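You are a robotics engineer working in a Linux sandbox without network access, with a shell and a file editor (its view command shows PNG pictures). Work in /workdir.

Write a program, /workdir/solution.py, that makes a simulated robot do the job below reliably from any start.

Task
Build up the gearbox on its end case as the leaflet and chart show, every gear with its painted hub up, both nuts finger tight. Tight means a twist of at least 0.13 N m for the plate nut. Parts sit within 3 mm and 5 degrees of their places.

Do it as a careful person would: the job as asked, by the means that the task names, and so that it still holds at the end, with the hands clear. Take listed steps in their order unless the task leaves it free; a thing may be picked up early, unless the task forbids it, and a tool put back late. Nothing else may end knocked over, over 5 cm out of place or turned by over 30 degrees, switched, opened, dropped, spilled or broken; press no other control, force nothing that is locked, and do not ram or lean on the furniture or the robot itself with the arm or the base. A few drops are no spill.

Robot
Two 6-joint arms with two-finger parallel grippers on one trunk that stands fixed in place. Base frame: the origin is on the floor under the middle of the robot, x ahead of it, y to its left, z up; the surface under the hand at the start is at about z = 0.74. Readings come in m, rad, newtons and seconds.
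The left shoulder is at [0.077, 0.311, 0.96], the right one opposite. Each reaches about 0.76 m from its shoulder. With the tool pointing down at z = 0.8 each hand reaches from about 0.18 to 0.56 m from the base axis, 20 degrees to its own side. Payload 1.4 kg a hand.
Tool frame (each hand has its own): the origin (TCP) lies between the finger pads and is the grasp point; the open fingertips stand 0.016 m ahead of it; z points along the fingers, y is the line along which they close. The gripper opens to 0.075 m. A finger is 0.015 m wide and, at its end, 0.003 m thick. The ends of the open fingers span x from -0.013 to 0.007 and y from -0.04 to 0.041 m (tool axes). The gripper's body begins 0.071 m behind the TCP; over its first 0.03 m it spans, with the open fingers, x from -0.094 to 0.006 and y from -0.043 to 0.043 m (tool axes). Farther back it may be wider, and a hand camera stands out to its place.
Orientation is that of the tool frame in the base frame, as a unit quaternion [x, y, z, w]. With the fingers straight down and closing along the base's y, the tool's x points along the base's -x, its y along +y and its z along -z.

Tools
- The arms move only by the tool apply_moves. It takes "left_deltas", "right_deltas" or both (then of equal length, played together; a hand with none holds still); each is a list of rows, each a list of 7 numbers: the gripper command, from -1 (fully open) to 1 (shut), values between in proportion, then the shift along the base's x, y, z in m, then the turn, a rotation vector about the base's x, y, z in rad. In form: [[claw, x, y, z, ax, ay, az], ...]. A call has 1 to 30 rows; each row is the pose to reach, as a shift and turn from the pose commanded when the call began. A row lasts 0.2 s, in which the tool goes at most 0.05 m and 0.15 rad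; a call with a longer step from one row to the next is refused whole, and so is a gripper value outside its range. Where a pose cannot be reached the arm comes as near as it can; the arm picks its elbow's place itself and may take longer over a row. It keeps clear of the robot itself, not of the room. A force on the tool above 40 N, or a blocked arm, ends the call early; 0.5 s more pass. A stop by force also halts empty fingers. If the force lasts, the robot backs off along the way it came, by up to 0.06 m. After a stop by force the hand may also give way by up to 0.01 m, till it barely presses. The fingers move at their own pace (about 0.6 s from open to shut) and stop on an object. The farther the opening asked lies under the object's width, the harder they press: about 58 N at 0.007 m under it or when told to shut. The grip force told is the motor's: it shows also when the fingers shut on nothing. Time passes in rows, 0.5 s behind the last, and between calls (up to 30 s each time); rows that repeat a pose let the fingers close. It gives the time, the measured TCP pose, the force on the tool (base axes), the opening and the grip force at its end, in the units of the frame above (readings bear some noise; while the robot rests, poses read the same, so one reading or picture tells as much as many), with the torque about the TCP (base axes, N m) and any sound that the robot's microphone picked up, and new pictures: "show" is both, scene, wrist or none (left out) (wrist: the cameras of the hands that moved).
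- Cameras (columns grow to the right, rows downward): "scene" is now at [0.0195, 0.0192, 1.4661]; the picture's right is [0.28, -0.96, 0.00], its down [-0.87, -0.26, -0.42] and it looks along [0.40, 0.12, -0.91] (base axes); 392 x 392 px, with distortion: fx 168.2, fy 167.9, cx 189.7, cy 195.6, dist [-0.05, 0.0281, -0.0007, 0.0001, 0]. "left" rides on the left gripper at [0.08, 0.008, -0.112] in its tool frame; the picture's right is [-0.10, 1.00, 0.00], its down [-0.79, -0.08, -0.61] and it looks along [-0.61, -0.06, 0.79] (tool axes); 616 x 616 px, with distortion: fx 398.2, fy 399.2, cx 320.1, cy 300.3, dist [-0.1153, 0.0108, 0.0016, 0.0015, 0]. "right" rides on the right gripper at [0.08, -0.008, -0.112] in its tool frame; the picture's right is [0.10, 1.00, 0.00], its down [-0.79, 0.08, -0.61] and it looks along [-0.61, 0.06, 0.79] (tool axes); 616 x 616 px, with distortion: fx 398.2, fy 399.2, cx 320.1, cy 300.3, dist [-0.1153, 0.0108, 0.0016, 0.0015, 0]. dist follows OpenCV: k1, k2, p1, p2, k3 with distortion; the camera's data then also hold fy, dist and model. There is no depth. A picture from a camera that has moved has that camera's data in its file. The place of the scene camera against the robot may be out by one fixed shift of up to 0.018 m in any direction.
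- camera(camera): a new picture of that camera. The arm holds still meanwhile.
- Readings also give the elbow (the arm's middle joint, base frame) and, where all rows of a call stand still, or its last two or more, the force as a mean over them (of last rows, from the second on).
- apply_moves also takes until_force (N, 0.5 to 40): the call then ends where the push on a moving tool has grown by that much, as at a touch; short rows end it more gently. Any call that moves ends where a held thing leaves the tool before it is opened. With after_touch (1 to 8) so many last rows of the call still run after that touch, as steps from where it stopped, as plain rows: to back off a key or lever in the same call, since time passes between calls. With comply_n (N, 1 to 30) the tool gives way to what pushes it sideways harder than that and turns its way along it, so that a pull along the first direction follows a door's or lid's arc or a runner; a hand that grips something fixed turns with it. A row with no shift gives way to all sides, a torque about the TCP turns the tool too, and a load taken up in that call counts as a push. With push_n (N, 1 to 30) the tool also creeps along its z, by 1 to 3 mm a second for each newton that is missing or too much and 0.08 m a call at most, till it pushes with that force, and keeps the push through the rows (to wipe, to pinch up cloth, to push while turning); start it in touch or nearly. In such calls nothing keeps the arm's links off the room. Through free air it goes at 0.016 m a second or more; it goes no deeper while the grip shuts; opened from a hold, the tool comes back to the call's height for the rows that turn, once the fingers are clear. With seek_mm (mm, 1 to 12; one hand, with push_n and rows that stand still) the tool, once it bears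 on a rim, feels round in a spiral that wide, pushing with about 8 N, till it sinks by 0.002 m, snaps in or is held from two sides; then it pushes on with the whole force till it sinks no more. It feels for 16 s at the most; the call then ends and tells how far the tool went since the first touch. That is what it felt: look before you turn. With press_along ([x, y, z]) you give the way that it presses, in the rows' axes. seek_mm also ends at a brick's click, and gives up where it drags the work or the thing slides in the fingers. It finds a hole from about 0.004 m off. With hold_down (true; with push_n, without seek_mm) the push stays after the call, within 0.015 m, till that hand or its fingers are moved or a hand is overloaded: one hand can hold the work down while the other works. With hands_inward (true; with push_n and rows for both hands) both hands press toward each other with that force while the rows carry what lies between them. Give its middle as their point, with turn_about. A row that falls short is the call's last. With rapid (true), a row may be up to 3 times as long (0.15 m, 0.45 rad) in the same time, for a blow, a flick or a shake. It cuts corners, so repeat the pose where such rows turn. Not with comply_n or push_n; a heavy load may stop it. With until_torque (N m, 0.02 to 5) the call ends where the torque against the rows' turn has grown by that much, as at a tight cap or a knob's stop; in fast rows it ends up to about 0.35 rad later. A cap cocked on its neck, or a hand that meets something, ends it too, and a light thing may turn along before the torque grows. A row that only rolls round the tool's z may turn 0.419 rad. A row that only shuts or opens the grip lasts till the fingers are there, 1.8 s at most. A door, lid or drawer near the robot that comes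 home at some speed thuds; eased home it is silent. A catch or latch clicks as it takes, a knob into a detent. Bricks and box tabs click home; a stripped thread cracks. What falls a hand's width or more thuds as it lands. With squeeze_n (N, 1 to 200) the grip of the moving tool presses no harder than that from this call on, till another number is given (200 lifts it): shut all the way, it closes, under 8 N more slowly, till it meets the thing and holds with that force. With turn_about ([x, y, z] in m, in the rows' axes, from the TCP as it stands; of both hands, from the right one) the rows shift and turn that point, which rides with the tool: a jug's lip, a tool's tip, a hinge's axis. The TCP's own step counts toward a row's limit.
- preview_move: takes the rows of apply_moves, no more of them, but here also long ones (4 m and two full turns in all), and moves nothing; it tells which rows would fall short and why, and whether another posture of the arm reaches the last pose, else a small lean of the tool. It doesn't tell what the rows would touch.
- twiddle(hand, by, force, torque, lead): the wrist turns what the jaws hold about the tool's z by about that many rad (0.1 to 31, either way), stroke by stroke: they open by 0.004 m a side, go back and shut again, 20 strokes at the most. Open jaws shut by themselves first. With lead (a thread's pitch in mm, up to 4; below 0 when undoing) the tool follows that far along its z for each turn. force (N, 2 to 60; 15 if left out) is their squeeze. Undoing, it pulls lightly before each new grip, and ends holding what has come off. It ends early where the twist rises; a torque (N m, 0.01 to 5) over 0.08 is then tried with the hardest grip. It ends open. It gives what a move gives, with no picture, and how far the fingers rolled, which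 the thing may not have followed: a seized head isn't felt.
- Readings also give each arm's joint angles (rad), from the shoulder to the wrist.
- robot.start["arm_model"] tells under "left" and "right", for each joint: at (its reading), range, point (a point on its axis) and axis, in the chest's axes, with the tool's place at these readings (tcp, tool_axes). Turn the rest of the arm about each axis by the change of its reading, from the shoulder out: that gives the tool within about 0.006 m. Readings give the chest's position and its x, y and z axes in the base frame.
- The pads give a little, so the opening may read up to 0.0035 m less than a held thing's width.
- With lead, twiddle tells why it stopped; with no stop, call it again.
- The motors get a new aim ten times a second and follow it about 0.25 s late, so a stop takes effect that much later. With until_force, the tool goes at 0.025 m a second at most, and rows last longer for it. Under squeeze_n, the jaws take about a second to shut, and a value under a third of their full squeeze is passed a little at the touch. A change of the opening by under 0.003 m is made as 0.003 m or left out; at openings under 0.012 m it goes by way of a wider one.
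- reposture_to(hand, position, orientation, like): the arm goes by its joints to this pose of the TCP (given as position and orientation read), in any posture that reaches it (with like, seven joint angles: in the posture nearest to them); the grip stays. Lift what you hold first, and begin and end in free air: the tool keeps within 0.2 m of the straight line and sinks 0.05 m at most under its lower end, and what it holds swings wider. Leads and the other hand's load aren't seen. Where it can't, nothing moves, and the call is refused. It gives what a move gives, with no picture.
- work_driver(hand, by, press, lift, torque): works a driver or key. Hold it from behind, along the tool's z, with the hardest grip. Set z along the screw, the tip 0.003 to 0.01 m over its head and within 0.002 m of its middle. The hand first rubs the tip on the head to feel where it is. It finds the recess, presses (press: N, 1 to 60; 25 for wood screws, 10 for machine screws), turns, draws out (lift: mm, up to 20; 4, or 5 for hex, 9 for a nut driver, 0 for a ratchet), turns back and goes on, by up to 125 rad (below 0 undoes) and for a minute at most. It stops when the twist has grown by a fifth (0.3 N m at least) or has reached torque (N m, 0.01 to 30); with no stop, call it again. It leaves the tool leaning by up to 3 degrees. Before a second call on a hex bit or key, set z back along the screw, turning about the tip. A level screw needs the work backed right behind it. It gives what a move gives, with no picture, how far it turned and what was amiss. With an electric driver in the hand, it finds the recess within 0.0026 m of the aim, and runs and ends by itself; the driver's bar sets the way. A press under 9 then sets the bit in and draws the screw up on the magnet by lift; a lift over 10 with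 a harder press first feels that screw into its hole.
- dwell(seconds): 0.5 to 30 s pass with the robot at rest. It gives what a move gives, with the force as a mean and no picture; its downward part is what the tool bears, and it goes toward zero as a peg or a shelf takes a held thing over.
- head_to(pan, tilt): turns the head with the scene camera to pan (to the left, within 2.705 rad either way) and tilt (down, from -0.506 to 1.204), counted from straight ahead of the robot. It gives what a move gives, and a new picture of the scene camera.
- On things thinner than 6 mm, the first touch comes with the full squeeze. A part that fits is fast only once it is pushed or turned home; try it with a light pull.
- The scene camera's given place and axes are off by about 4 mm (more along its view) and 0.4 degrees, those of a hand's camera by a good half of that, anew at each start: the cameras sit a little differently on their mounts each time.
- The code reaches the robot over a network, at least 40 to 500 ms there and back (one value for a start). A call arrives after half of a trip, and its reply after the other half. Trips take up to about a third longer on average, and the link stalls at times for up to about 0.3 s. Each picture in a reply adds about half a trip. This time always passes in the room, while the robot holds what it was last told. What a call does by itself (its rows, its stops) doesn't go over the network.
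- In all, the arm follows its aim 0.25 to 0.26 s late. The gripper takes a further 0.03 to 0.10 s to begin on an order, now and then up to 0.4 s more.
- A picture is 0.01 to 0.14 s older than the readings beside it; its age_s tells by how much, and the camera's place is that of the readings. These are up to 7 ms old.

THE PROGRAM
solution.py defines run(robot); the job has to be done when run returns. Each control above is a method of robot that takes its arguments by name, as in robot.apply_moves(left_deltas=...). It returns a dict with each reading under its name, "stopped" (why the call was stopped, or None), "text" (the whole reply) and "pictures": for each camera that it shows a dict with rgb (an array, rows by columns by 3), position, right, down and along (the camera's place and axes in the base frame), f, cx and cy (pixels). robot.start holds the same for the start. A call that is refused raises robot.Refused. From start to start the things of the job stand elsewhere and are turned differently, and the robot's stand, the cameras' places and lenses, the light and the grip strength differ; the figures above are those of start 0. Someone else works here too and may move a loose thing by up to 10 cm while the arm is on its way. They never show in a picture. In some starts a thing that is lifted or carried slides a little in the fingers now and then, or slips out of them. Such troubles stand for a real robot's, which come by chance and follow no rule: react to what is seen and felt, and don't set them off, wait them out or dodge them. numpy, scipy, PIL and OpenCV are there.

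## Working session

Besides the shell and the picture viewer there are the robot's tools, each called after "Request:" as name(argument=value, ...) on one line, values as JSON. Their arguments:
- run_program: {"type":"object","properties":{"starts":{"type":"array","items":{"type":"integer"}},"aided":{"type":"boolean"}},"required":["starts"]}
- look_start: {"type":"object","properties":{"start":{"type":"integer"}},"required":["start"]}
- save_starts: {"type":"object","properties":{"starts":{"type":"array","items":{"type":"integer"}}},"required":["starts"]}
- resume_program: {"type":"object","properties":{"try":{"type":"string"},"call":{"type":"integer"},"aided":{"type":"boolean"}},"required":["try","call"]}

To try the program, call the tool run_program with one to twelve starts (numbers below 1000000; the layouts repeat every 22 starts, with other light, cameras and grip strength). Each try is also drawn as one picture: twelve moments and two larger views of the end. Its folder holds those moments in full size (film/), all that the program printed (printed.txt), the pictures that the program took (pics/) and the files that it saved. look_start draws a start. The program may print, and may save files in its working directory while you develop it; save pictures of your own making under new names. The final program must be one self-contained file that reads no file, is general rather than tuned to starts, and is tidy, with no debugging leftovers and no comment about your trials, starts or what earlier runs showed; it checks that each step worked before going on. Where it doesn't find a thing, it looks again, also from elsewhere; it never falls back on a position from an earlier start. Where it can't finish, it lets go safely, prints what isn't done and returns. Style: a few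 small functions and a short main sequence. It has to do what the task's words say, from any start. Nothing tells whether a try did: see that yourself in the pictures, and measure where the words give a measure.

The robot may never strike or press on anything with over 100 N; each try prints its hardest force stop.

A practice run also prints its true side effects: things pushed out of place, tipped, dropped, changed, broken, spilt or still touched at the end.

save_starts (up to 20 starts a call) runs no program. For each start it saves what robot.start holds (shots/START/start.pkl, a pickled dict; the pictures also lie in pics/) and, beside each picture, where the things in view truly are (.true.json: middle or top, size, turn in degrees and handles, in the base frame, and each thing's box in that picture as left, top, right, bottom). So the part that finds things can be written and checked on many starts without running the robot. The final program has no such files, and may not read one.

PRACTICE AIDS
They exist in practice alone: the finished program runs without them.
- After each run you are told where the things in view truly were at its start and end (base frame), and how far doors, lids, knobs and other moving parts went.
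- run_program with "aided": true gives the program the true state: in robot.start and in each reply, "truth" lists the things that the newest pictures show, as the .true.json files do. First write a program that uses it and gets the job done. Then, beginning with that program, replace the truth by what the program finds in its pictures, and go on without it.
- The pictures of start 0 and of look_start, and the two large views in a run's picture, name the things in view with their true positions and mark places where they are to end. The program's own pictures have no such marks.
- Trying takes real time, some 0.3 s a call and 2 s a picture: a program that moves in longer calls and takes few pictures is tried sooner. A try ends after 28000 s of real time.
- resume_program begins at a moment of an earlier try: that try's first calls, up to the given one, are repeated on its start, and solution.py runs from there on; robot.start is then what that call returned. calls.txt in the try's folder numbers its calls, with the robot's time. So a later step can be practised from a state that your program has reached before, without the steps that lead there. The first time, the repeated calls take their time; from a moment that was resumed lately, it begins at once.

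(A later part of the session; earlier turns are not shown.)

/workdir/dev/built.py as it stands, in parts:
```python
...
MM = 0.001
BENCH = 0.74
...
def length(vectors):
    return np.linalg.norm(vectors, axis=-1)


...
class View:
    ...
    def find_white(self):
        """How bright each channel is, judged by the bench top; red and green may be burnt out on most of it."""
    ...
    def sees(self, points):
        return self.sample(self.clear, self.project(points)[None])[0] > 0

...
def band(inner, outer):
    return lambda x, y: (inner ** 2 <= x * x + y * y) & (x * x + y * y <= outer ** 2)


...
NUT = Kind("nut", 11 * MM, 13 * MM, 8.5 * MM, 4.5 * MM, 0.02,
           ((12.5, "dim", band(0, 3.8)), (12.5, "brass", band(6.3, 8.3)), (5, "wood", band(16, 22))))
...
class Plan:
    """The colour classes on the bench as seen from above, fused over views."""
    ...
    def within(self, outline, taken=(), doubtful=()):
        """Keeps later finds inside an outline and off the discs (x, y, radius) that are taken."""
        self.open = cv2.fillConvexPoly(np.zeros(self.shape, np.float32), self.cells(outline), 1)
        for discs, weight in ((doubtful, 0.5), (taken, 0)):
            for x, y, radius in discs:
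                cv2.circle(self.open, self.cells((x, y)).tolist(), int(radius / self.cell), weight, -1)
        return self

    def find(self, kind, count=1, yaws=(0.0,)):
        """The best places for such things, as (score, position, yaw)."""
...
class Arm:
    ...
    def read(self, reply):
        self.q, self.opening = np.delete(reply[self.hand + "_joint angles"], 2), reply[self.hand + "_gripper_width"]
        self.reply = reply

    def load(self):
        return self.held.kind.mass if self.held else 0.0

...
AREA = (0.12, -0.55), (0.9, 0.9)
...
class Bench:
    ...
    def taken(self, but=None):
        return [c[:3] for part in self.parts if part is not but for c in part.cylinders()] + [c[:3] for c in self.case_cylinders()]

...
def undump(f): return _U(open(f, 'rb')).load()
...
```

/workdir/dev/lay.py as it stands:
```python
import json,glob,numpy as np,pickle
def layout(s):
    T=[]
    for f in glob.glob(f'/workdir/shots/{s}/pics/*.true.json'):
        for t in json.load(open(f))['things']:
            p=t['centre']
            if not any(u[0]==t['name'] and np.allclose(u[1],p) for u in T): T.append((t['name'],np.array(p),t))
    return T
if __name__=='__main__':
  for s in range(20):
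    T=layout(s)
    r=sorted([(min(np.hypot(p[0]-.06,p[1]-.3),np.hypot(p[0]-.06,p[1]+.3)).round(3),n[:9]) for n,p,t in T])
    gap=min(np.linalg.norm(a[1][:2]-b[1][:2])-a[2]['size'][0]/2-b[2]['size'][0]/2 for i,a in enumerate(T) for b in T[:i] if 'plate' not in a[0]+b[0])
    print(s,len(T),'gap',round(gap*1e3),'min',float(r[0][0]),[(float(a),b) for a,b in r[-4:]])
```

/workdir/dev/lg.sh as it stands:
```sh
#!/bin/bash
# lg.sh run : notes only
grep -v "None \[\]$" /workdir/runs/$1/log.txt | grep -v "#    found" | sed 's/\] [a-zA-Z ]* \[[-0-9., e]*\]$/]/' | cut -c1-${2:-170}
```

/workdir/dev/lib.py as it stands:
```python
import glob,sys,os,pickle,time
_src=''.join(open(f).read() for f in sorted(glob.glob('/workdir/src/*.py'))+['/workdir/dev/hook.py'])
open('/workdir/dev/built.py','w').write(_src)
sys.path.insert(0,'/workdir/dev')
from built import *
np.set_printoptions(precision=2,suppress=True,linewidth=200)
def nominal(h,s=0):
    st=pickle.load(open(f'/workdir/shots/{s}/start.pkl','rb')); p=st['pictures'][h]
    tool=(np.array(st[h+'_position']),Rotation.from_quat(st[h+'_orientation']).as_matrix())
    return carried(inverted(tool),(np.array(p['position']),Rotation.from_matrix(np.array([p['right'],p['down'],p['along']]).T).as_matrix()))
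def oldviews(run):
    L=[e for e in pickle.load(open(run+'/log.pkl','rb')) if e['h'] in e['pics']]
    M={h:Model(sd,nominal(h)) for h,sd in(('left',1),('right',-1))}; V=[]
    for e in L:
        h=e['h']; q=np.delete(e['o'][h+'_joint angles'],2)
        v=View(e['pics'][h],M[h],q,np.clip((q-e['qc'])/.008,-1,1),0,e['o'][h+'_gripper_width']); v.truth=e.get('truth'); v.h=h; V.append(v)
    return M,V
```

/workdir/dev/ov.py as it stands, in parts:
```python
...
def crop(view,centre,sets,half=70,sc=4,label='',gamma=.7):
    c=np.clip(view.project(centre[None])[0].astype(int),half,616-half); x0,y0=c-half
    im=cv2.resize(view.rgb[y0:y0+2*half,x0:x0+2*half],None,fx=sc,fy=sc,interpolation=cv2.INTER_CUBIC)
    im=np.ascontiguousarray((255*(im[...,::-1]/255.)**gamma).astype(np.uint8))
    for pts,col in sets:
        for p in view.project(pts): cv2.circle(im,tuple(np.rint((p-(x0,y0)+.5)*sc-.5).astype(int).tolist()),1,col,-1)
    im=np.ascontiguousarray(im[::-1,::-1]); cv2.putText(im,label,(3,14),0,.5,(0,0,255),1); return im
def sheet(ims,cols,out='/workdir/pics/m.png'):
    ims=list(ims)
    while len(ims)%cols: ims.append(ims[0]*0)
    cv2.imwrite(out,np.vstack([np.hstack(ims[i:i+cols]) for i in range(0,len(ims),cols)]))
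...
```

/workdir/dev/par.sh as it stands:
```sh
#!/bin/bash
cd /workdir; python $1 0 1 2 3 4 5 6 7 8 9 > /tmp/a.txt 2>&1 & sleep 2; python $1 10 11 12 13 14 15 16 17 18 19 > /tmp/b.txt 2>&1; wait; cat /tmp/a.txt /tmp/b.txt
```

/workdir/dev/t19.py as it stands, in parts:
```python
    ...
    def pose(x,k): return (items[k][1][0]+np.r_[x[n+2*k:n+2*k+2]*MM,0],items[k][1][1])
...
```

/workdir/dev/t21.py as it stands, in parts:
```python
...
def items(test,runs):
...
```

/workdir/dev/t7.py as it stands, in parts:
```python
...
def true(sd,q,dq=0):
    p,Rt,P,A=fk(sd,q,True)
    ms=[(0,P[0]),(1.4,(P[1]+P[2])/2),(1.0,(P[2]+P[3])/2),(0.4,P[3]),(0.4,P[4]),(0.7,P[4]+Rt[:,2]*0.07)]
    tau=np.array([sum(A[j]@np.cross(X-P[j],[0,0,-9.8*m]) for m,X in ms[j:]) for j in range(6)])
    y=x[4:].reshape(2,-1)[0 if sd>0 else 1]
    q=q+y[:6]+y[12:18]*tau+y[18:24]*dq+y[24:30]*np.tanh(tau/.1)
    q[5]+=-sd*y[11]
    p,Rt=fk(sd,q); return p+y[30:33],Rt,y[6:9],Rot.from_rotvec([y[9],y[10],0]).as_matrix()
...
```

View /workdir/pics/m.png

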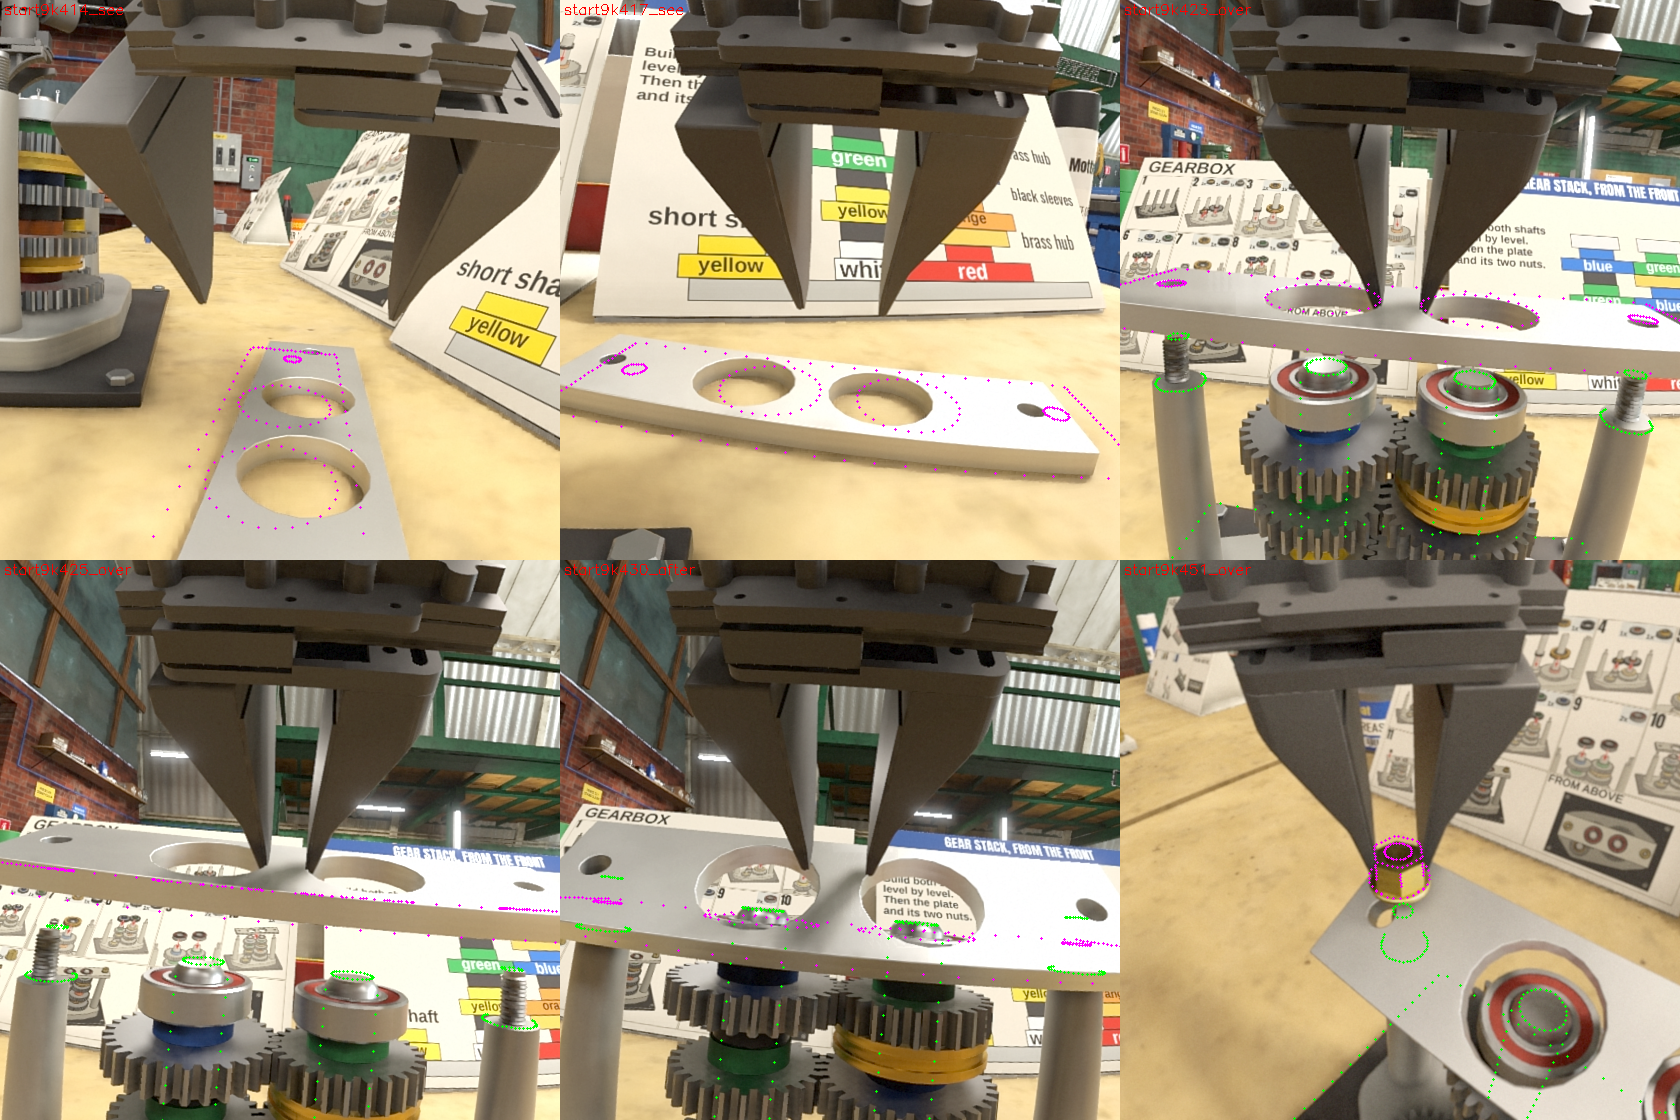

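```bash
cd /workdir && dev/lg.sh 032_start14 | sed -n '/> blue gear/,$p' | tail -n +10 | grep -v "poise\|loc " | cut -c1-170 | tail -22; grep "found" runs/032_start14/log.txt | tail -8; echo =====15; dev/lg.sh 032_start15 | grep -v "stops so far: 1, the hardest at 40 N'\]$" | grep -n "" | sed -n '/> orange/,$p' | cut -c1-200 | head -50
```

```text
#    landed [-1.1  1.5 -0.3 -0.9  5.6  4.4]
#    down [-1.1  1.5 -0.3 -0.9  5.6  4.4] width 29.1 [-3.7, -1.3, 2.0]
#    held 0.90 [ 3.6 -0.1  0.4  1.4  7.7 -0.6]
#    case 0.80 [-1.   0.6  0.1  2.2  1.3 -0.5]
#    on [ 0.8 -0.3 -3.2  0.8  8.5  3. ] [-3.0, 2.6, -0.9]
#    held 0.89 [ 0.1 -0.  -0.1  0.9  0.5 -0.4]
#    case 0.83 [-0.9  0.4  0.5  2.1  0.6 -0.4]
#    on [ 0.8 -0.4 -9.1  8.7 17.2  2.7] [-3.0, 2.0, -3.1]
#    low [-0.3  0.9 -5.2  5.3  9.1  7. ] [3.6, -1.5, 0.0]
#    seat 0.91 [-0.1  1.  -1.4 -0.  -0.   0. ]
#   > blue gear left True cost 0.7 [ 35.  -35.7] [666.9 157.5]
#    see 1.00 [ 0.6  0.  -0.2  0.   0.  -1. ]
#    landed [ 0.8 -1.   1.7 -0.8 -3.2 -1.8]
#    down [ 1.1 -0.7  1.7  0.1 -4.1  0.3] width 29.1 [-3.1, -0.3, 0.5]
#   room 15.334799858944109
283 748.1 apply_moves {'left_deltas': 17, 'show': 'none'} stopped in row 9 (left hand): the held thing left the tool; the commanded pose is now the measured one ['heard: 
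# Trying again: the blue gear slipped out
#   > blue gear left True cost 1.4 [ 30.  -63.2] [610.7 119.2]
#   room 18.07755091655667
#    see 0.37 [ 1.7 -0.3  0.1 -0.   0.   0.2]
# Trying again: the blue gear is not where it was
# STUCK the blue gear cannot be brought to its place
#    found blue gear 0.10 [610.3 121.1]
#    found blue gear 0.08 [610.3 121. ]
#    found blue gear 0.00 [798.8 376.2]
#    found blue gear 0.17 [610.9 119. ]
#    found blue gear 0.09 [610.4 121.2]
#    found blue gear 0.01 [609.4 117.2]
#    found blue gear 0.09 [609.5 122.2]
#    found blue gear 0.09 [610.3 120.8]
=====15
109:#   > orange gear left True cost 0.7 [25. 60.] [285.7 525.6]
110:#    loc 73 [-0.5  1.1 -0.2  0.1  3.9  1.7]
111:#    see 0.79 [-0.4 -0.5  0.  -0.   0.  -0. ]
112:#    poise [ 0.8  0.7 12.1] [ 1.9 -1.8  2.5  1.7 -3.2  5.3]
113:#    landed [ 1.2 -0.7  0.4 -1.5 -3.4 -5.5]
114:#    down [ 0.5 -0.2  0.6 -3.   5.  -3.5] width 29.2 [-2.7, -0.1, 1.6]
115:#    held 0.98 [ 1.4 -0.   0.4 -1.5  5.7  0.7]
116:#    case 0.83 [-4.4  1.9 -0.   3.4  7.9  0.3]
117:#    poise [ 0.2 -0.7  8.4] [ 2.5  0.1  0.5  5.6 -2.3  2.5]
118:#    on [ 1.3 -0.2 -5.7  6.7 13.8  5. ] [-3.0, 1.6, -4.1]
119:#    low [ 0.8  0.5 -0.2  0.6 -0.4  9.6] [0.7, -0.4, -3.0]
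120:#    seat 1.00 [ 0.7 -0.1 -0.1  0.   0.   0. ]
121:#   > yellow gear left True cost 1.1 [20.  73.7] [254.  321.1]
122:#    loc 33 [-0.8 -0.2 -0.1 -0.7  3.3 -0.5]
123:#    see 0.98 [ 0.5 -0.1 -0.  -0.   0.   0. ]
124:#    poise [ 1.7  0.1 11.4] [ 1.9 -1.7  3.2  2.3 -2.7  3.1]
125:#    landed [ 10.   -1.3   7.1  -0.  -26.5  -6.6]
126:#    poise [ 1.1  2.9 11.2] [ 3.7 -1.6  3.5  2.  -5.1  5.5]
127:#    poise [ 1.6 -1.3 10.3] [ 2.4 -2.3  4.1  0.8 -4.   3.5]
128:#    poise [ 1.6 -0.5 10.6] [ 1.  -2.5  4.4  0.4 -4.4  4.1]
129:#    landed [ 11.5  -1.5   7.   -1.1 -33.8  -4.7]
130:#    poise [ 2.1  0.3 10.7] [ 1.5 -2.8  4.1  1.6 -3.9  5.3]
131:#    poise [ 2.3 -0.5  9.7] [ 2.  -4.4  4.7  1.9 -2.1  5.5]
132:#    poise [ 1.5  0.3 11.1] [ 1.3 -3.7  5.   1.  -3.1  3.6]
133:#    landed [  8.9  -0.    6.7   1.2 -23.3   4. ]
134:#    poise [ 2.7 -0.  11.7] [ 0.6 -4.9  7.4 -0.9 -3.4  3.3]
135:#    poise [ 2.6 -0.1  9.6] [-0.3 -6.2  7.1  0.9 -3.8  2.9]
136:#    poise [ 1.3 -0.5 11. ] [-1.2 -5.4  7.4 -0.3 -3.6  1.9]
137:#    landed [  7.6  -1.    6.9  -3.1 -22.4  -2.5]
138:#    down [ 4.1 -1.4  5.7  0.6  2.  -1.4] width 4.1 [-0.8, 0.8, 7.5]
139:# Trying again: the yellow gear was not gripped well
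140:#    loc 306 [-0.2  0.8  0.2  1.   1.8  0.9]
141:#    loc 242 [ 1.2 -0.7  0.3  1.  -2.3 -1.8]
142:#    loc 368 [-0.3  0.1  0.2  0.8  0.3  1.7]
143:#    loc 373 [ 0.9 -0.2  0.1 -0.4 -2.7  0.8]
144:#    loc 298 [ 0.4  0.2 -0.1 -0.6 -1.5  0.1]
145:#   > yellow gear left True cost 1.1 [20. 76.] [243.  327.4]
146:#   room 13.235504929861378
147:#    loc 45 [-1.5 -0.2 -0.5 -1.2  6.9  0.4]
148:#    see 0.97 [ 0.   0.2 -0.1 -0.   0.   0. ]
149:#    poise [ 0.4  0.3 11.1] [-1.2 -4.2  6.4 -1.5 -3.8  0.9]
150:#    landed [  9.5   0.7   8.1   2.4 -33.5   4.3]
151:#    poise [ 1.1  0.3 11.1] [ 0.  -2.7  5.5 -1.5 -2.5  2.2]
152:#    landed [  8.8   0.4   7.8   1.  -28.6  -3.3]
153:#    poise [ 0.4 -0.3 11.4] [-1.6 -1.2  5.1 -3.6 -3.3  2. ]
154:#    landed [  8.7  -0.3   7.6  -0.4 -29.2  -2. ]
155:#    poise [ 1.5  0.4 11.2] [-1.7  0.4  4.2 -3.3 -3.5  1.8]
156:#    landed [  9.6   0.7   7.7   2.8 -32.3   0.5]
157:186 507.1 apply_moves {'left_deltas': 3, 'show': 'none', 'squeeze_n': 200} stopped in row 1 (left hand): the force on the tool passed its limit at 40 N (the readings are 
158:#    down [ 4.8  0.3  6.4 -0.2 -5.1  3.6] width 5.9 [0.6, 0.1, 0.8]
```

```bash
cd /workdir && echo ==7; dev/lg.sh 032_start7 | sed -n '/> nut/,$p' | grep -v "poise\|loc " | sed 's/apply_moves.*until_torque.: \([0-9.]*\)} stopped in row \([0-9]*\).*/STOP \1 row \2/' | cut -c1-110 | awk 'NR<62 || NR%5==0' | tr -s ' ' | head -84; echo ==18;  dev/lg.sh 032_start18 | tail -48 | head -14 | cut -c1-130
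```

```text
==7
# > nut left True cost 4.1 [ 54. -38.6] [ 611.1 -140.6]
# see 0.58 [ 1.5 0.4 -0.4 0. -0. 326.1]
# landed [-0.5 -0.4 -1.5 -5.5 1.5 1.1]
# down [-0.5 -1.1 -1.2 -9. 0.4 -1.8] width 16.1 [-3.4, 3.5, 1.5]
# held 0.78 [-3. -0.3 3.4 19.7 24. 4.7]
# case 0.63 [ 0.9 -0.4 0.2 -0.5 0.2 0.4]
# pull 12.8
# held 0.81 [ 0.4 0.2 -0.4 -6.7 6.9 1.8]
# case 0.61 [ 1.4 -1.3 1.1 -1.3 -1.5 0.6]
# pull 13.4
# held 0.81 [ 0.8 -0.1 0. 9.1 0.7 3.7]
# case 0.57 [ 4.1 2.8 -0.1 -0.7 -3.8 -0.8]
# pull 2.5
# stroke 161.5 width 16.3 [-0.5 0.2 0.5 -5. 8.2 0.4]
# stroke 161.0 width 16.3 [ 0.5 1.6 -0.8 -2. 5.8 4.6]
# stroke 160.5 width 16.3 [-0.6 -0.6 -0.4 -5.7 0.1 2.8]
# stroke 160.0 width 16.3 [ 0.4 1.4 0.4 -3.9 6.9 4.5]
# stroke 159.5 width 16.3 [ 1. 1.8 -0.4 -2.1 0.3 5.3]
# stroke 159.0 width 16.3 [ 0. 0.3 0.8 -4.3 2.4 -1.2]
# stroke 158.5 width 16.3 [ 0.3 0.5 -0.1 -4.2 0. 1.8]
# stroke 158.0 width 16.3 [-0.9 -0.1 -0.2 1.2 9.3 0.4]
# stroke 157.5 width 16.3 [ 0.8 1.7 -1. -6.4 3.7 3.4]
# stroke 157.0 width 16.3 [0.3 1.2 0.4 2.3 3.2 3.7]
# stroke 156.5 width 16.3 [-0. 0.3 -0.4 -4.5 4.4 1.1]
# stroke 156.0 width 16.3 [-0.1 1.3 -0.4 -7.5 3.9 5.1]
# stroke 155.5 width 16.3 [ 0.6 1.1 -0.1 -8.3 0.6 3.8]
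# stroke 155.0 width 16.3 [ 0.9 1.3 -0.9 -3.9 4.9 2.8]
# stroke 154.5 width 16.3 [ 0.5 1.7 -0.3 -3.5 1.9 4.6]
# stroke 154.0 width 16.3 [-0.2 0.2 -0.9 -7.9 3.6 8.7]
# stroke 153.5 width 16.3 [ 0.3 2.1 1.5 -4. 5.9 5.3]
425 1238.7 STOP 0.12 row 18
427 1246.0 STOP 0.3 row 12
# tight [0.14, -0.19, 0.13]
# > nut right True cost 4.3 [54. 9.5] [ 546.4 -218.3]
# see 0.91 [ -1.1 1.7 0.3 -0. -0. 384. ]
# landed [ 1. 2. 0.4 1.3 -0.4 8.7]
# down [1. 1.9 0.3 3.1 0.7 4.8] width 15.8 [-2.0, -1.8, 3.1]
# held 0.70 [ 0.3 -0.1 -0.9 -0.4 19.7 -6.9]
# case 0.68 [-3.9 1.4 -0.6 -0.6 0.6 4.3]
# pull 10.4
# held 0.66 [ -0. 0. 0.4 1.1 10.3 -11.9]
# case 0.72 [-3.9 1.4 -0.5 0.8 -0. 4.9]
# pull 0.8
# stroke 161.5 width 16.3 [ 0.7 0.9 0.1 -5. -12.1 -2.3]
# stroke 161.0 width 16.3 [ 1. 1.5 0.4 -3.6 -10.5 0.7]
# stroke 160.5 width 16.3 [ 1.4 0.6 0.4 -5.4 -12.3 -0.3]
# stroke 160.0 width 16.3 [ 1.5 0.6 0.7 -7.3 -10.7 1.5]
# stroke 159.5 width 16.3 [ 1.3 0.9 -0.7 -4.5 -7.2 -2.3]
# stroke 159.0 width 16.3 [ 1.6 0.7 0.9 -6.2 -9.7 -1.5]
# stroke 158.5 width 16.3 [ 1.3 0.4 0.5 -5.9 -13.1 1.5]
# stroke 158.0 width 16.3 [ 0.9 1. -0.5 -5.9 -10.3 -2.3]
# stroke 157.5 width 16.3 [ 0.9 1.4 -2. -5.1 -7.9 0.7]
# stroke 157.0 width 18.0 [ 0.6 2.7 -0.6 -6.7 -7.2 0.8]
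# stroke 156.5 width 16.3 [ 1.7 -0.7 -0.2 -5.7 -7.9 -2.1]
# stroke 156.0 width 16.3 [ 1.2 0.7 1. -4.3 -10.5 0.5]
# stroke 155.5 width 16.3 [ 1.5 0.9 -0.1 -5.3 -8.8 0.5]
# stroke 155.0 width 16.3 [ 1.2 0.4 1.1 -7.3 -8.9 -0.3]
# stroke 154.5 width 16.3 [ 1.1 0.4 1.1 -4.6 -10.7 -3.2]
# stroke 154.0 width 16.3 [ 1.2 1.5 -1. -4.3 -10.5 1.9]
# stroke 153.5 width 16.3 [ 1.5 0.5 0.8 -5.4 -12.3 -0.3]
528 1584.5 STOP 0.12 row 18
542 1627.2 STOP 0.12 row 6
556 1669.0 STOP 0.12 row 6
# stroke 150.5 width 18.2 [ 1.1 1.5 -1.7 -3.9 -8.9 -0.4]
# stroke 149.5 width 18.2 [ 0.5 2.8 -0.1 -5.7 -8. 4.5]
# stroke 148.5 width 18.5 [ 1.3 1.2 -0.3 -3. -16.6 1. ]
607 1821.7 STOP 0.3 row 26
619 1856.6 STOP 0.12 row 7
# stroke 145.5 width 18.7 [ 1.1 0.6 -1.2 -6. -4.6 -2.4]
654 1963.3 STOP 0.12 row 8
# stroke 143.0 width 18.7 [ 1.3 0.7 0.7 -3.8 -11.4 0.5]
689 2070.9 STOP 0.12 row 8
# stroke 140.5 width 18.7 [ 1.3 0.4 -0.6 -6.6 -8.8 -1.5]
724 2179.2 STOP 0.12 row 9
==18
498 1291.5 apply_moves {'left_deltas': 29, 'show': 'none', 'until_torque': 0.3} stopped in row 6 (left hand): the torque grew by t
#    tight [-0.09, -0.22, 0.08]
#   > nut right True cost 3.0 [51.   1.3] [ 674.9 -286. ]
#    loc 0 [ 0.  0.  0.  0. -0.  0.]
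#    see 0.00 [0. 0. 0. 0. 0. 0.]
# Trying again: the nut is not where it was
#    loc 465 [ 0.8 -0.3  0.  -0.7 -2.6 -0.3]
#    loc 504 [ 0.1  0.1  0.1 -0.7 -0.8 -0.3]
#   > nut right False cost 3.4 [ 55.  -27.6] [ 750.4 -454.4]
#   room -15.532278115118068
# Trying again: the right arm has no free way
#   > nut right False cost 3.4 [ 55.  -27.6] [ 750.4 -454.4]
#   room -15.532278115118068
# Trying again: the right arm has no free way
```

```bash
cd /workdir && dev/lg.sh 032_start16 400 | sed -n '/> nut right/,$p' | grep -v "poise\|loc " | sed 's/apply_moves.*until_torque.: \([0-9.]*\)} stopped in row \([0-9]*\).*/STOP \1 row \2/' | cut -c1-200 | tr -s ' ' | awk 'NR<14 || NR>22' | head -40; grep "^607 " runs/032_start7/log.txt | cut -c1-200; grep "found nut" runs/032_start*/log.txt | sed 's/runs.032_//; s/.log.txt:#    found//' | tr '\n' ';'; ls runs/032_start15 | tail -12 | tr '\n' ' '; cat dev/top.py
```

```text
# > nut right True cost 2.0 [40. 2.1] [ 532.8 -282.7]
# see 0.90 [ 0.4 0.5 -0.1 -0. 0. 363.8]
# landed [-0.5 1.1 0.6 2. -0.4 3.4]
# down [-0.6 1.2 0.6 3.3 0.1 1.7] width 16.0 [-3.4, 0.9, 0.7]
# held 0.75 [ 0.1 0.1 0.3 -3.3 1.6 3.6]
# case 0.62 [-1.9 1.3 -0.3 0.2 -0.4 2.5]
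# pull 1.0
# stroke 161.5 width 16.2 [-0. 1.1 1.4 -2. -7.5 10.8]
# stroke 161.0 width 16.4 [ 1.2 0.2 0.9 2. -10.4 5.4]
# stroke 160.5 width 16.2 [-0.9 2.7 0.6 -0.9 -5.6 7.2]
# stroke 160.0 width 16.4 [-1.2 2.3 -0.8 -1.9 -4.9 8. ]
# stroke 159.5 width 16.2 [ 0.3 1.6 1.3 0.1 -7. 5. ]
# stroke 159.0 width 16.2 [-0.8 2.8 0.8 0.5 -7.1 7.2]
# stroke 154.0 width 16.2 [ 0.1 1.5 0.8 -1.8 -4.4 6.9]
# stroke 153.5 width 16.2 [ 0.3 1.5 0.8 -0. -7.6 6.7]
# stroke 153.0 width 16.2 [-1. 2.4 -0. 0.7 -8.4 9.7]
551 1540.2 STOP 0.12 row 13
554 1549.3 apply_moves {'right_deltas': 3, 'show': 'none'} None ["right hand out of reach, approached as far as the arm can: row 1 (row 1: the arm can't take that pose from this posture; short by 0.0 
# stroke 152.5 width 18.6 [ 0.2 1.4 1. 1.3 -7.9 4.2]
558 1559.5 STOP 0.12 row 8
# stroke 152.0 width 18.6 [-1. 2.5 -0.3 1.3 -7.9 7.2]
565 1578.2 STOP 0.12 row 3
# stroke 151.5 width 18.6 [ 0. 1.2 0.7 -1.4 -6.2 6.7]
572 1598.5 STOP 0.12 row 3
# stroke 151.0 width 18.6 [ 0.1 1.6 1.3 1.6 -7.1 5.3]
579 1618.4 STOP 0.12 row 3
# stroke 150.5 width 18.6 [-0.1 1.1 -0.1 -1.2 -5.7 5. ]
586 1639.0 STOP 0.12 row 3
# stroke 150.0 width 18.6 [ 0.1 1.4 1.2 3. -9.9 5. ]
593 1658.8 STOP 0.12 row 4
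# stroke 149.5 width 18.6 [ -0.8 2.2 1.1 0.9 -10.6 7.4]
600 1680.0 STOP 0.12 row 8
# stroke 149.0 width 18.6 [ 0.3 1.5 0.8 -0.5 -6.3 5. ]
607 1698.5 STOP 0.12 row 3
# stroke 148.5 width 18.6 [ 0.1 1.5 -0.4 -2.3 -2.8 4.5]
614 1718.4 STOP 0.12 row 3
616 1721.6 STOP 0.3 row 3
# tight [0.07, 0.03, 0.07]
607 1821.7 apply_moves {'right_deltas': 29, 'show': 'none', 'until_torque': 0.3} stopped in row 26 (right hand): the held thing left the tool; the commanded pose is now the measured one ['stopped in r
start13 nut 0.72 [ 351.8 -297.1];start13 nut 0.49 [ 631.8 -107.3];start14 nut 0.52 [ 483.3 -317.5];start14 nut 0.49 [ 752.2 -466.9];start15 nut 0.63 [ 521.8 -192.1];start15 nut 0.57 [ 542.4 -137. ];start16 nut 0.63 [ 318.4 -221.1];start16 nut 0.50 [ 532.8 -282.7];start18 nut 0.62 [ 426.6 -112.5];start18 nut 0.41 [ 674.9 -286. ];start18 nut 0.42 [ 750.4 -454.4];start3 nut 0.84 [ 439.9 -125. ];start3 nut 0.58 [ 613.2 -227.2];start7 nut 0.62 [ 546.4 -218.3];start7 nut 0.56 [ 611.1 -140.6];start9 nut 0.66 [ 350.6 -301. ];start9 nut 0.57 [ 484.6 -442.1];k163_look.pkl k172_look.pkl k173_see.pkl k191_look.pkl k192_see.pkl k215_look.pkl k215_state.pkl log.txt map.pkl pics printed.txt solution.py import sys; sys.path.insert(0,'/workdir/dev')
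from lib import *
import built
def top(bench,views,cell=1.5e-3,h=8):
    plan=Plan(views,*AREA,cell); tot=np.zeros(plan.shape+(3,),np.float32); seen=np.zeros(plan.shape,np.float32)
    for v,part,px,w in plan.sights(h):
            tot[part]+=v.sample(v.colours(),px)*(w**2)[...,None]; seen[part]+=w**2
    im=np.ascontiguousarray(np.clip(tot/(seen[...,None]+1e-12)*210,0,255).astype(np.uint8))
    for x,y,r,t in bench.obstacles(): cv2.circle(im,plan.cells((x,y)).tolist(),int(r/cell),(255,0,255),1)
    cv2.polylines(im,[plan.cells(bench.outline)],True,(0,255,255),1)
    return im[::-1,::-1,::-1]
if __name__=='__main__':
    ims=[]
    for r in sys.argv[2:]:
        arms,bench=undump(glob.glob(r+'/k*_state.pkl')[0]); ims.append(top(bench,[g.view for g in bench.grains]))
    while len(ims)%2: ims.append(ims[0]*0)
    cv2.imwrite(sys.argv[1],np.vstack([np.hstack(ims[i:i+2]) for i in range(0,len(ims),2)]))
```

View /workdir/runs/032_start15/film.png

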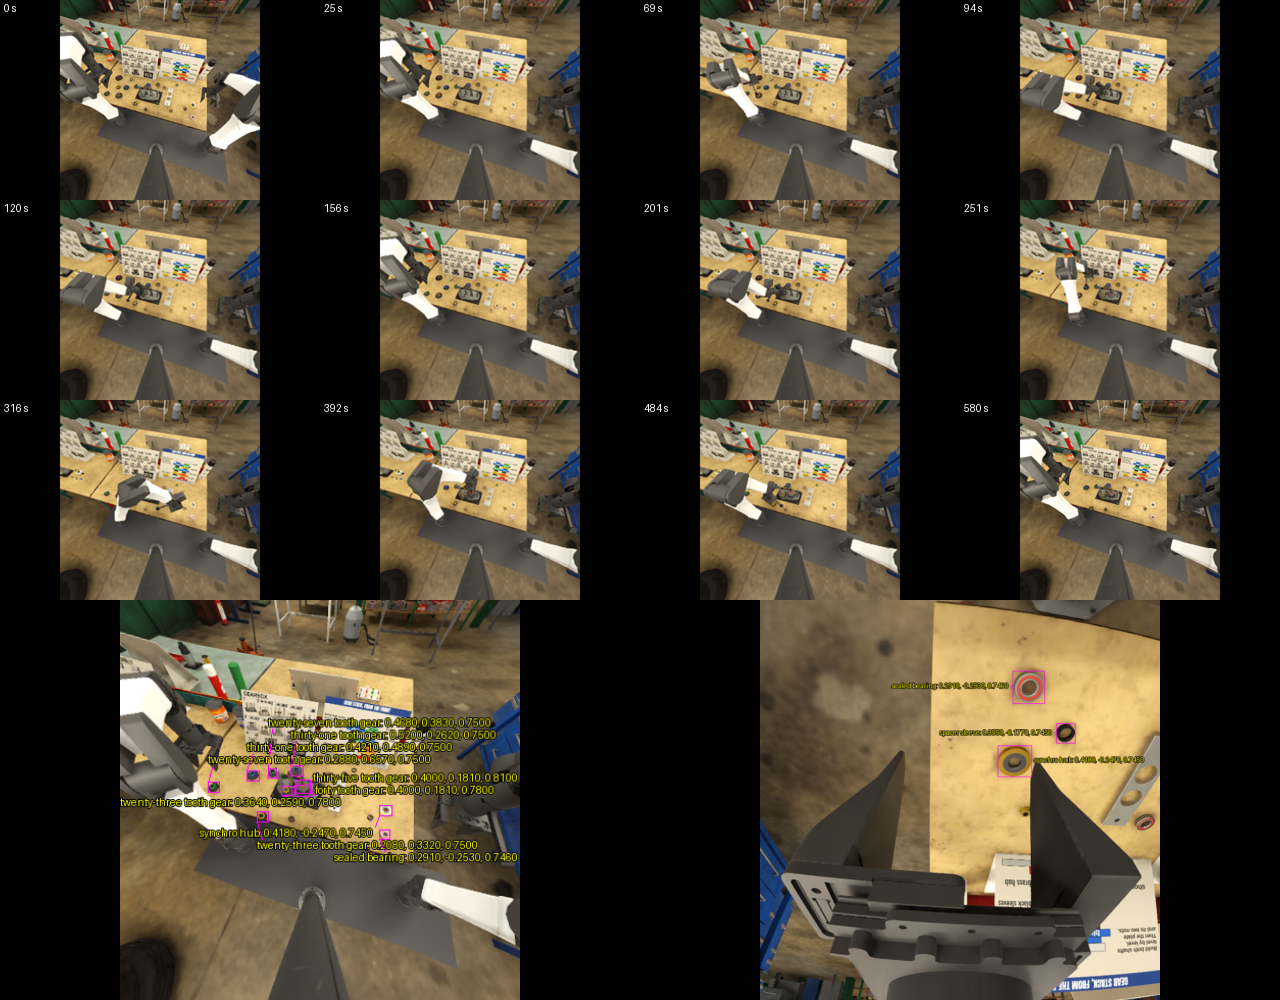

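```bash
cd /workdir && cat > dev/t32.py <<'EOF'
import sys; sys.path.insert(0,'/workdir/dev')
from lib import *
from ov import crop, sheet
ims=[]
for r in ('032_start18','032_start14','032_start13'):
    arms,bench=undump(sorted(glob.glob(f'/workdir/runs/{r}/k*_state.pkl'))[0]); views=[g.view for g in bench.grains]
    bench.parts=[p for p in bench.parts if p.kind is not NUT]
    fine=Plan(views,*AREA,1.25*MM)
    for score,pos,_ in fine.within(bench.outline,bench.taken(),[]).find(NUT,4):
        P=np.r_[pos,BENCH+.008]; vs=sorted([v for v in views if v.sees(P[None])[0]],key=lambda v:length(v.pose[0]-P))
        print(r,'%.2f'%score,pos*1e3,len(vs),[round(length(v.pose[0]-P),2) for v in vs[:3]])
        for v in (vs+vs)[:2]: ims.append(crop(v,P,[],half=20,sc=5,label='%s %.2f'%(r[-2:],score),gamma=1))
sheet(ims,8)
EOF
python dev/t32.py
```

```text
032_start18 0.62 [ 426.55 -112.5 ] 8 [np.float64(0.35), np.float64(0.4), np.float64(0.44)]
032_start18 0.41 [ 674.89 -285.98] 4 [np.float64(0.48), np.float64(0.5), np.float64(0.51)]
032_start18 0.39 [579.57 743.25] 2 [np.float64(0.49), np.float64(0.53)]
032_start18 0.38 [ 370.48 -368.65] 4 [np.float64(0.38), np.float64(0.42), np.float64(0.5)]
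032_start14 0.52 [ 483.32 -317.49] 5 [np.float64(0.38), np.float64(0.41), np.float64(0.48)]
032_start14 0.49 [ 752.15 -466.92] 1 [np.float64(0.64)]
032_start14 0.47 [ 335.44 -254.78] 4 [np.float64(0.35), np.float64(0.41), np.float64(0.44)]
032_start14 0.42 [ 769.35 -465.69] 1 [np.float64(0.65)]
032_start13 0.72 [ 351.83 -297.12] 5 [np.float64(0.35), np.float64(0.42), np.float64(0.45)]
032_start13 0.49 [ 631.81 -107.34] 7 [np.float64(0.45), np.float64(0.47), np.float64(0.52)]
032_start13 0.40 [356.21 796.94] 1 [np.float64(0.49)]
032_start13 0.40 [413.48 795.72] 1 [np.float64(0.52)]
```

View /workdir/pics/m.png

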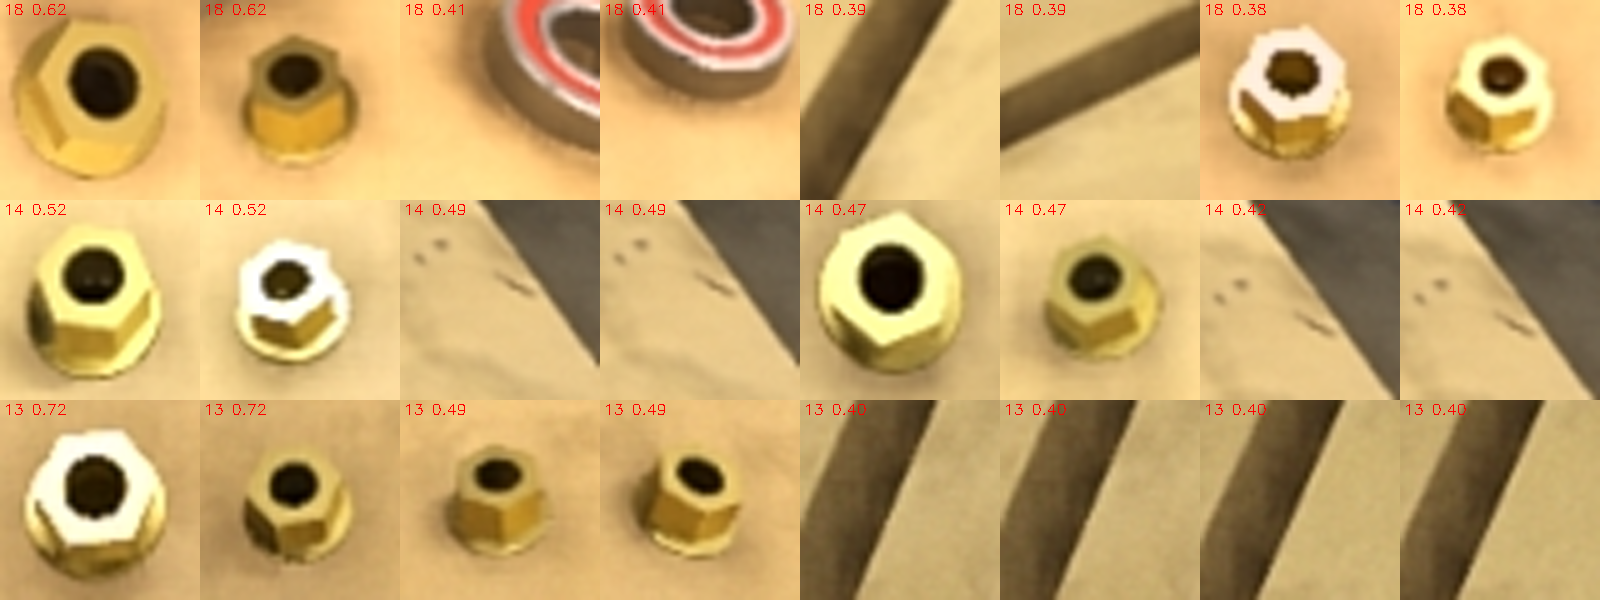

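```bash
cd /workdir && cat dev/t25.py | head -30; cat > dev/t33.py <<'EOF'
import sys; sys.path.insert(0,'/workdir/dev')
from lib import *
import built, json
old=built.colour_class
def cc(colours,name):
    if name=='lit': return 1-old(colours,'dark')
    return old(colours,name)
built.colour_class=cc
H,B,W=(12.5,"dim",band(0,3.8)),(12.5,"brass",band(6.3,8.3)),(5,"wood",band(16,22))
D=(12.5,"dark",band(0,3.5)); L=(12.5,'lit',band(6.3,8.3)); W2=(5,'wood',band(14,18))
V={'old':(H,B,W),'ww':(H,B,W,W2),'dark':(D,B,W),'darkww':(D,B,W,W2),'dlw':(D,L,W,W2),'dblw':(D,B,L,W,W2)}
def truth(s):
    T=[]
    for f in glob.glob(f'/workdir/shots/{s}/pics/*.true.json'):
        j=json.load(open(f)); j=j if isinstance(j,list) else j.get('things',j)
        T+=[t.get('middle',t.get('top')) for t in j if 'nut' in t['name']]
    return np.array(T).reshape(-1,3)[:,:2]
for a in sys.argv[1:]:
  for f,s in [(f'/workdir/dev/st/{a}.pkl',a)]+[(sorted(glob.glob(r+'/k*_state.pkl'))[0],a) for r in glob.glob(f'/workdir/runs/032_start{a}')]:
    arms,bench=undump(f); views=[g.view for g in bench.grains]; T=truth(s)
    bench.parts=[p for p in bench.parts if p.kind is not NUT]
    fine=Plan(views,*AREA,1.25*MM); out=[]
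    for n,looks in V.items():
        c=fine.within(bench.outline,bench.taken(),[]).find(replace(NUT,looks=looks),5)
        t=[sc for sc,p,_ in c if len(T) and length(T-p).min()<.03]; fl=[sc for sc,p,_ in c if not(len(T) and length(T-p).min()<.03)]
        out.append('%s %.2f/%.2f'%(n,(t+[0,0])[1],fl[0]))
    print(s,len(np.unique(T.round(2),axis=0)),' '.join(out),flush=True)
EOF
ls shots | tr '\n' ' '; head -c 400 shots/3/pics/000_scene.true.json; time dev/par.sh dev/t33.py
```

```text
# survey check on all stored maps
import sys; sys.path.insert(0,'/workdir/dev')
from lib import *
from lay import layout
import built
np.set_printoptions(precision=1,suppress=True,linewidth=250)
os.makedirs('/workdir/dev/st',exist_ok=True)
for r in sys.argv[1:]:
    s=int(r.split('start')[1]); V=undump(r+'/map.pkl')
    for v in V: v.white=v.find_white()
    log=[]; built.note=lambda *a: log.append(a)
    b=Bench(V)
    arms=undump(r+'/k018_state.pkl')[0]
    for a in arms: a.model=next(v.model for v in V if v.model.side==a.side); a.view=None; a.trim=np.zeros(6)
    T=layout(s); P=np.array([p.pose[0][:2] for p in b.parts]); Q=np.array([t[1][:2] for t in T])
    d=cdist(Q,P); j=d.argmin(1); M=cv2.estimateAffinePartial2D(P[j]*1e3,Q*1e3,method=cv2.LMEDS)[0]
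    e=length(P[j]*1e3@M[:,:2].T+M[:,2]-Q*1e3)
    print(s,'err',np.sort(e)[[8,-2,-1]],'scale %.4f'%length(M[0,:2]),' '.join('%s%s'%(a[1][:2],a[2][1:]) for a in log))
    b.grains=None; dump((arms,b),f'/workdir/dev/st/{s}.pkl')
0 1 10 11 12 13 14 15 16 17 18 19 2 3 4 5 6 7 8 9 {"time_s": 0.0, "things": [{"name": "eighteen tooth gear", "centre": [0.677, 0.279, 0.75], "size": [0.035, 0.035, 0.02], "yaw": -100.0, "tilt": 0, "foot_top_z": [0.74, 0.76], "box": [157, 163, 164, 169]}, {"name": "forty tooth gear", "centre": [0.609, 0.517, 0.75], "size": [0.079, 0.079, 0.02], "yaw": 58.0, "tilt": 0, "foot_top_z": [0.74, 0.76], "box": [115, 167, 127, 177]}, {"name": "twenty-threeTraceback (most recent call last):
  File "/workdir/dev/t33.py", line 20, in <module>
    arms,bench=undump(f); views=[g.view for g in bench.grains]; T=truth(s)
                                                 ^^^^^^^^^^^^
TypeError: 'NoneType' object is not iterable
Traceback (most recent call last):
  File "/workdir/dev/t33.py", line 20, in <module>
    arms,bench=undump(f); views=[g.view for g in bench.grains]; T=truth(s)
                                                 ^^^^^^^^^^^^
TypeError: 'NoneType' object is not iterable
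real	0m2.379s
user	0m0.980s
sys	0m0.090s
```

```bash
cd /workdir && cat dev/lay.py | head -20; python - <<'EOF'
s=open('/workdir/dev/t33.py').read()
a=s.index('def truth'); 
s=s[:a]+'''from lay import layout
for a in sys.argv[1:]:
  T=np.array([t[1][:2] for t in layout(int(a)) if 'nut' in t[0]])
  for r in sorted(glob.glob(f'/workdir/runs/0[12][890]_start{a}')+glob.glob(f'/workdir/runs/032_start{a}'))[-2:]:
    if not os.path.exists(r+'/map.pkl'): continue
    arms,bench=undump(sorted(glob.glob(r+'/k*_state.pkl'))[0]); views=[g.view for g in bench.grains]
    for v in views: v.white=v.find_white()
    bench.parts=[p for p in bench.parts if p.kind is not NUT]
    fine=Plan(views,*AREA,1.25*MM); out=[]
    for n,looks in V.items():
        c=fine.within(bench.outline,bench.taken(),[]).find(replace(NUT,looks=looks),5)
        t=[sc for sc,p,_ in c if length(T-p).min()<.035]; fl=[sc for sc,p,_ in c if not length(T-p).min()<.035]
        out.append('%s %.2f/%.2f'%(n,(t+[0,0])[1],fl[0]))
    print(r[-11:],len(T),' '.join(out),flush=True)
'''
open('/workdir/dev/t33.py','w').write(s)
EOF
time dev/par.sh dev/t33.py
```

```text
import json,glob,numpy as np,pickle
def layout(s):
    T=[]
    for f in glob.glob(f'/workdir/shots/{s}/pics/*.true.json'):
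        for t in json.load(open(f))['things']:
            p=t['centre']
            if not any(u[0]==t['name'] and np.allclose(u[1],p) for u in T): T.append((t['name'],np.array(p),t))
    return T
if __name__=='__main__':
  for s in range(20):
    T=layout(s)
    r=sorted([(min(np.hypot(p[0]-.06,p[1]-.3),np.hypot(p[0]-.06,p[1]+.3)).round(3),n[:9]) for n,p,t in T])
    gap=min(np.linalg.norm(a[1][:2]-b[1][:2])-a[2]['size'][0]/2-b[2]['size'][0]/2 for i,a in enumerate(T) for b in T[:i] if 'plate' not in a[0]+b[0])
    print(s,len(T),'gap',round(gap*1e3),'min',float(r[0][0]),[(float(a),b) for a,b in r[-4:]])
Traceback (most recent call last):
  File "/workdir/dev/t33.py", line 23, in <module>
    t=[sc for sc,p,_ in c if length(T-p).min()<.035]; fl=[sc for sc,p,_ in c if not length(T-p).min()<.035]
                                    ~^~
ValueError: operands could not be broadcast together with shapes (0,) (2,) 
Traceback (most recent call last):
  File "/workdir/dev/t33.py", line 23, in <module>
    t=[sc for sc,p,_ in c if length(T-p).min()<.035]; fl=[sc for sc,p,_ in c if not length(T-p).min()<.035]
                                    ~^~
ValueError: operands could not be broadcast together with shapes (0,) (2,) 
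real	0m3.682s
user	0m3.848s
sys	0m0.418s
```

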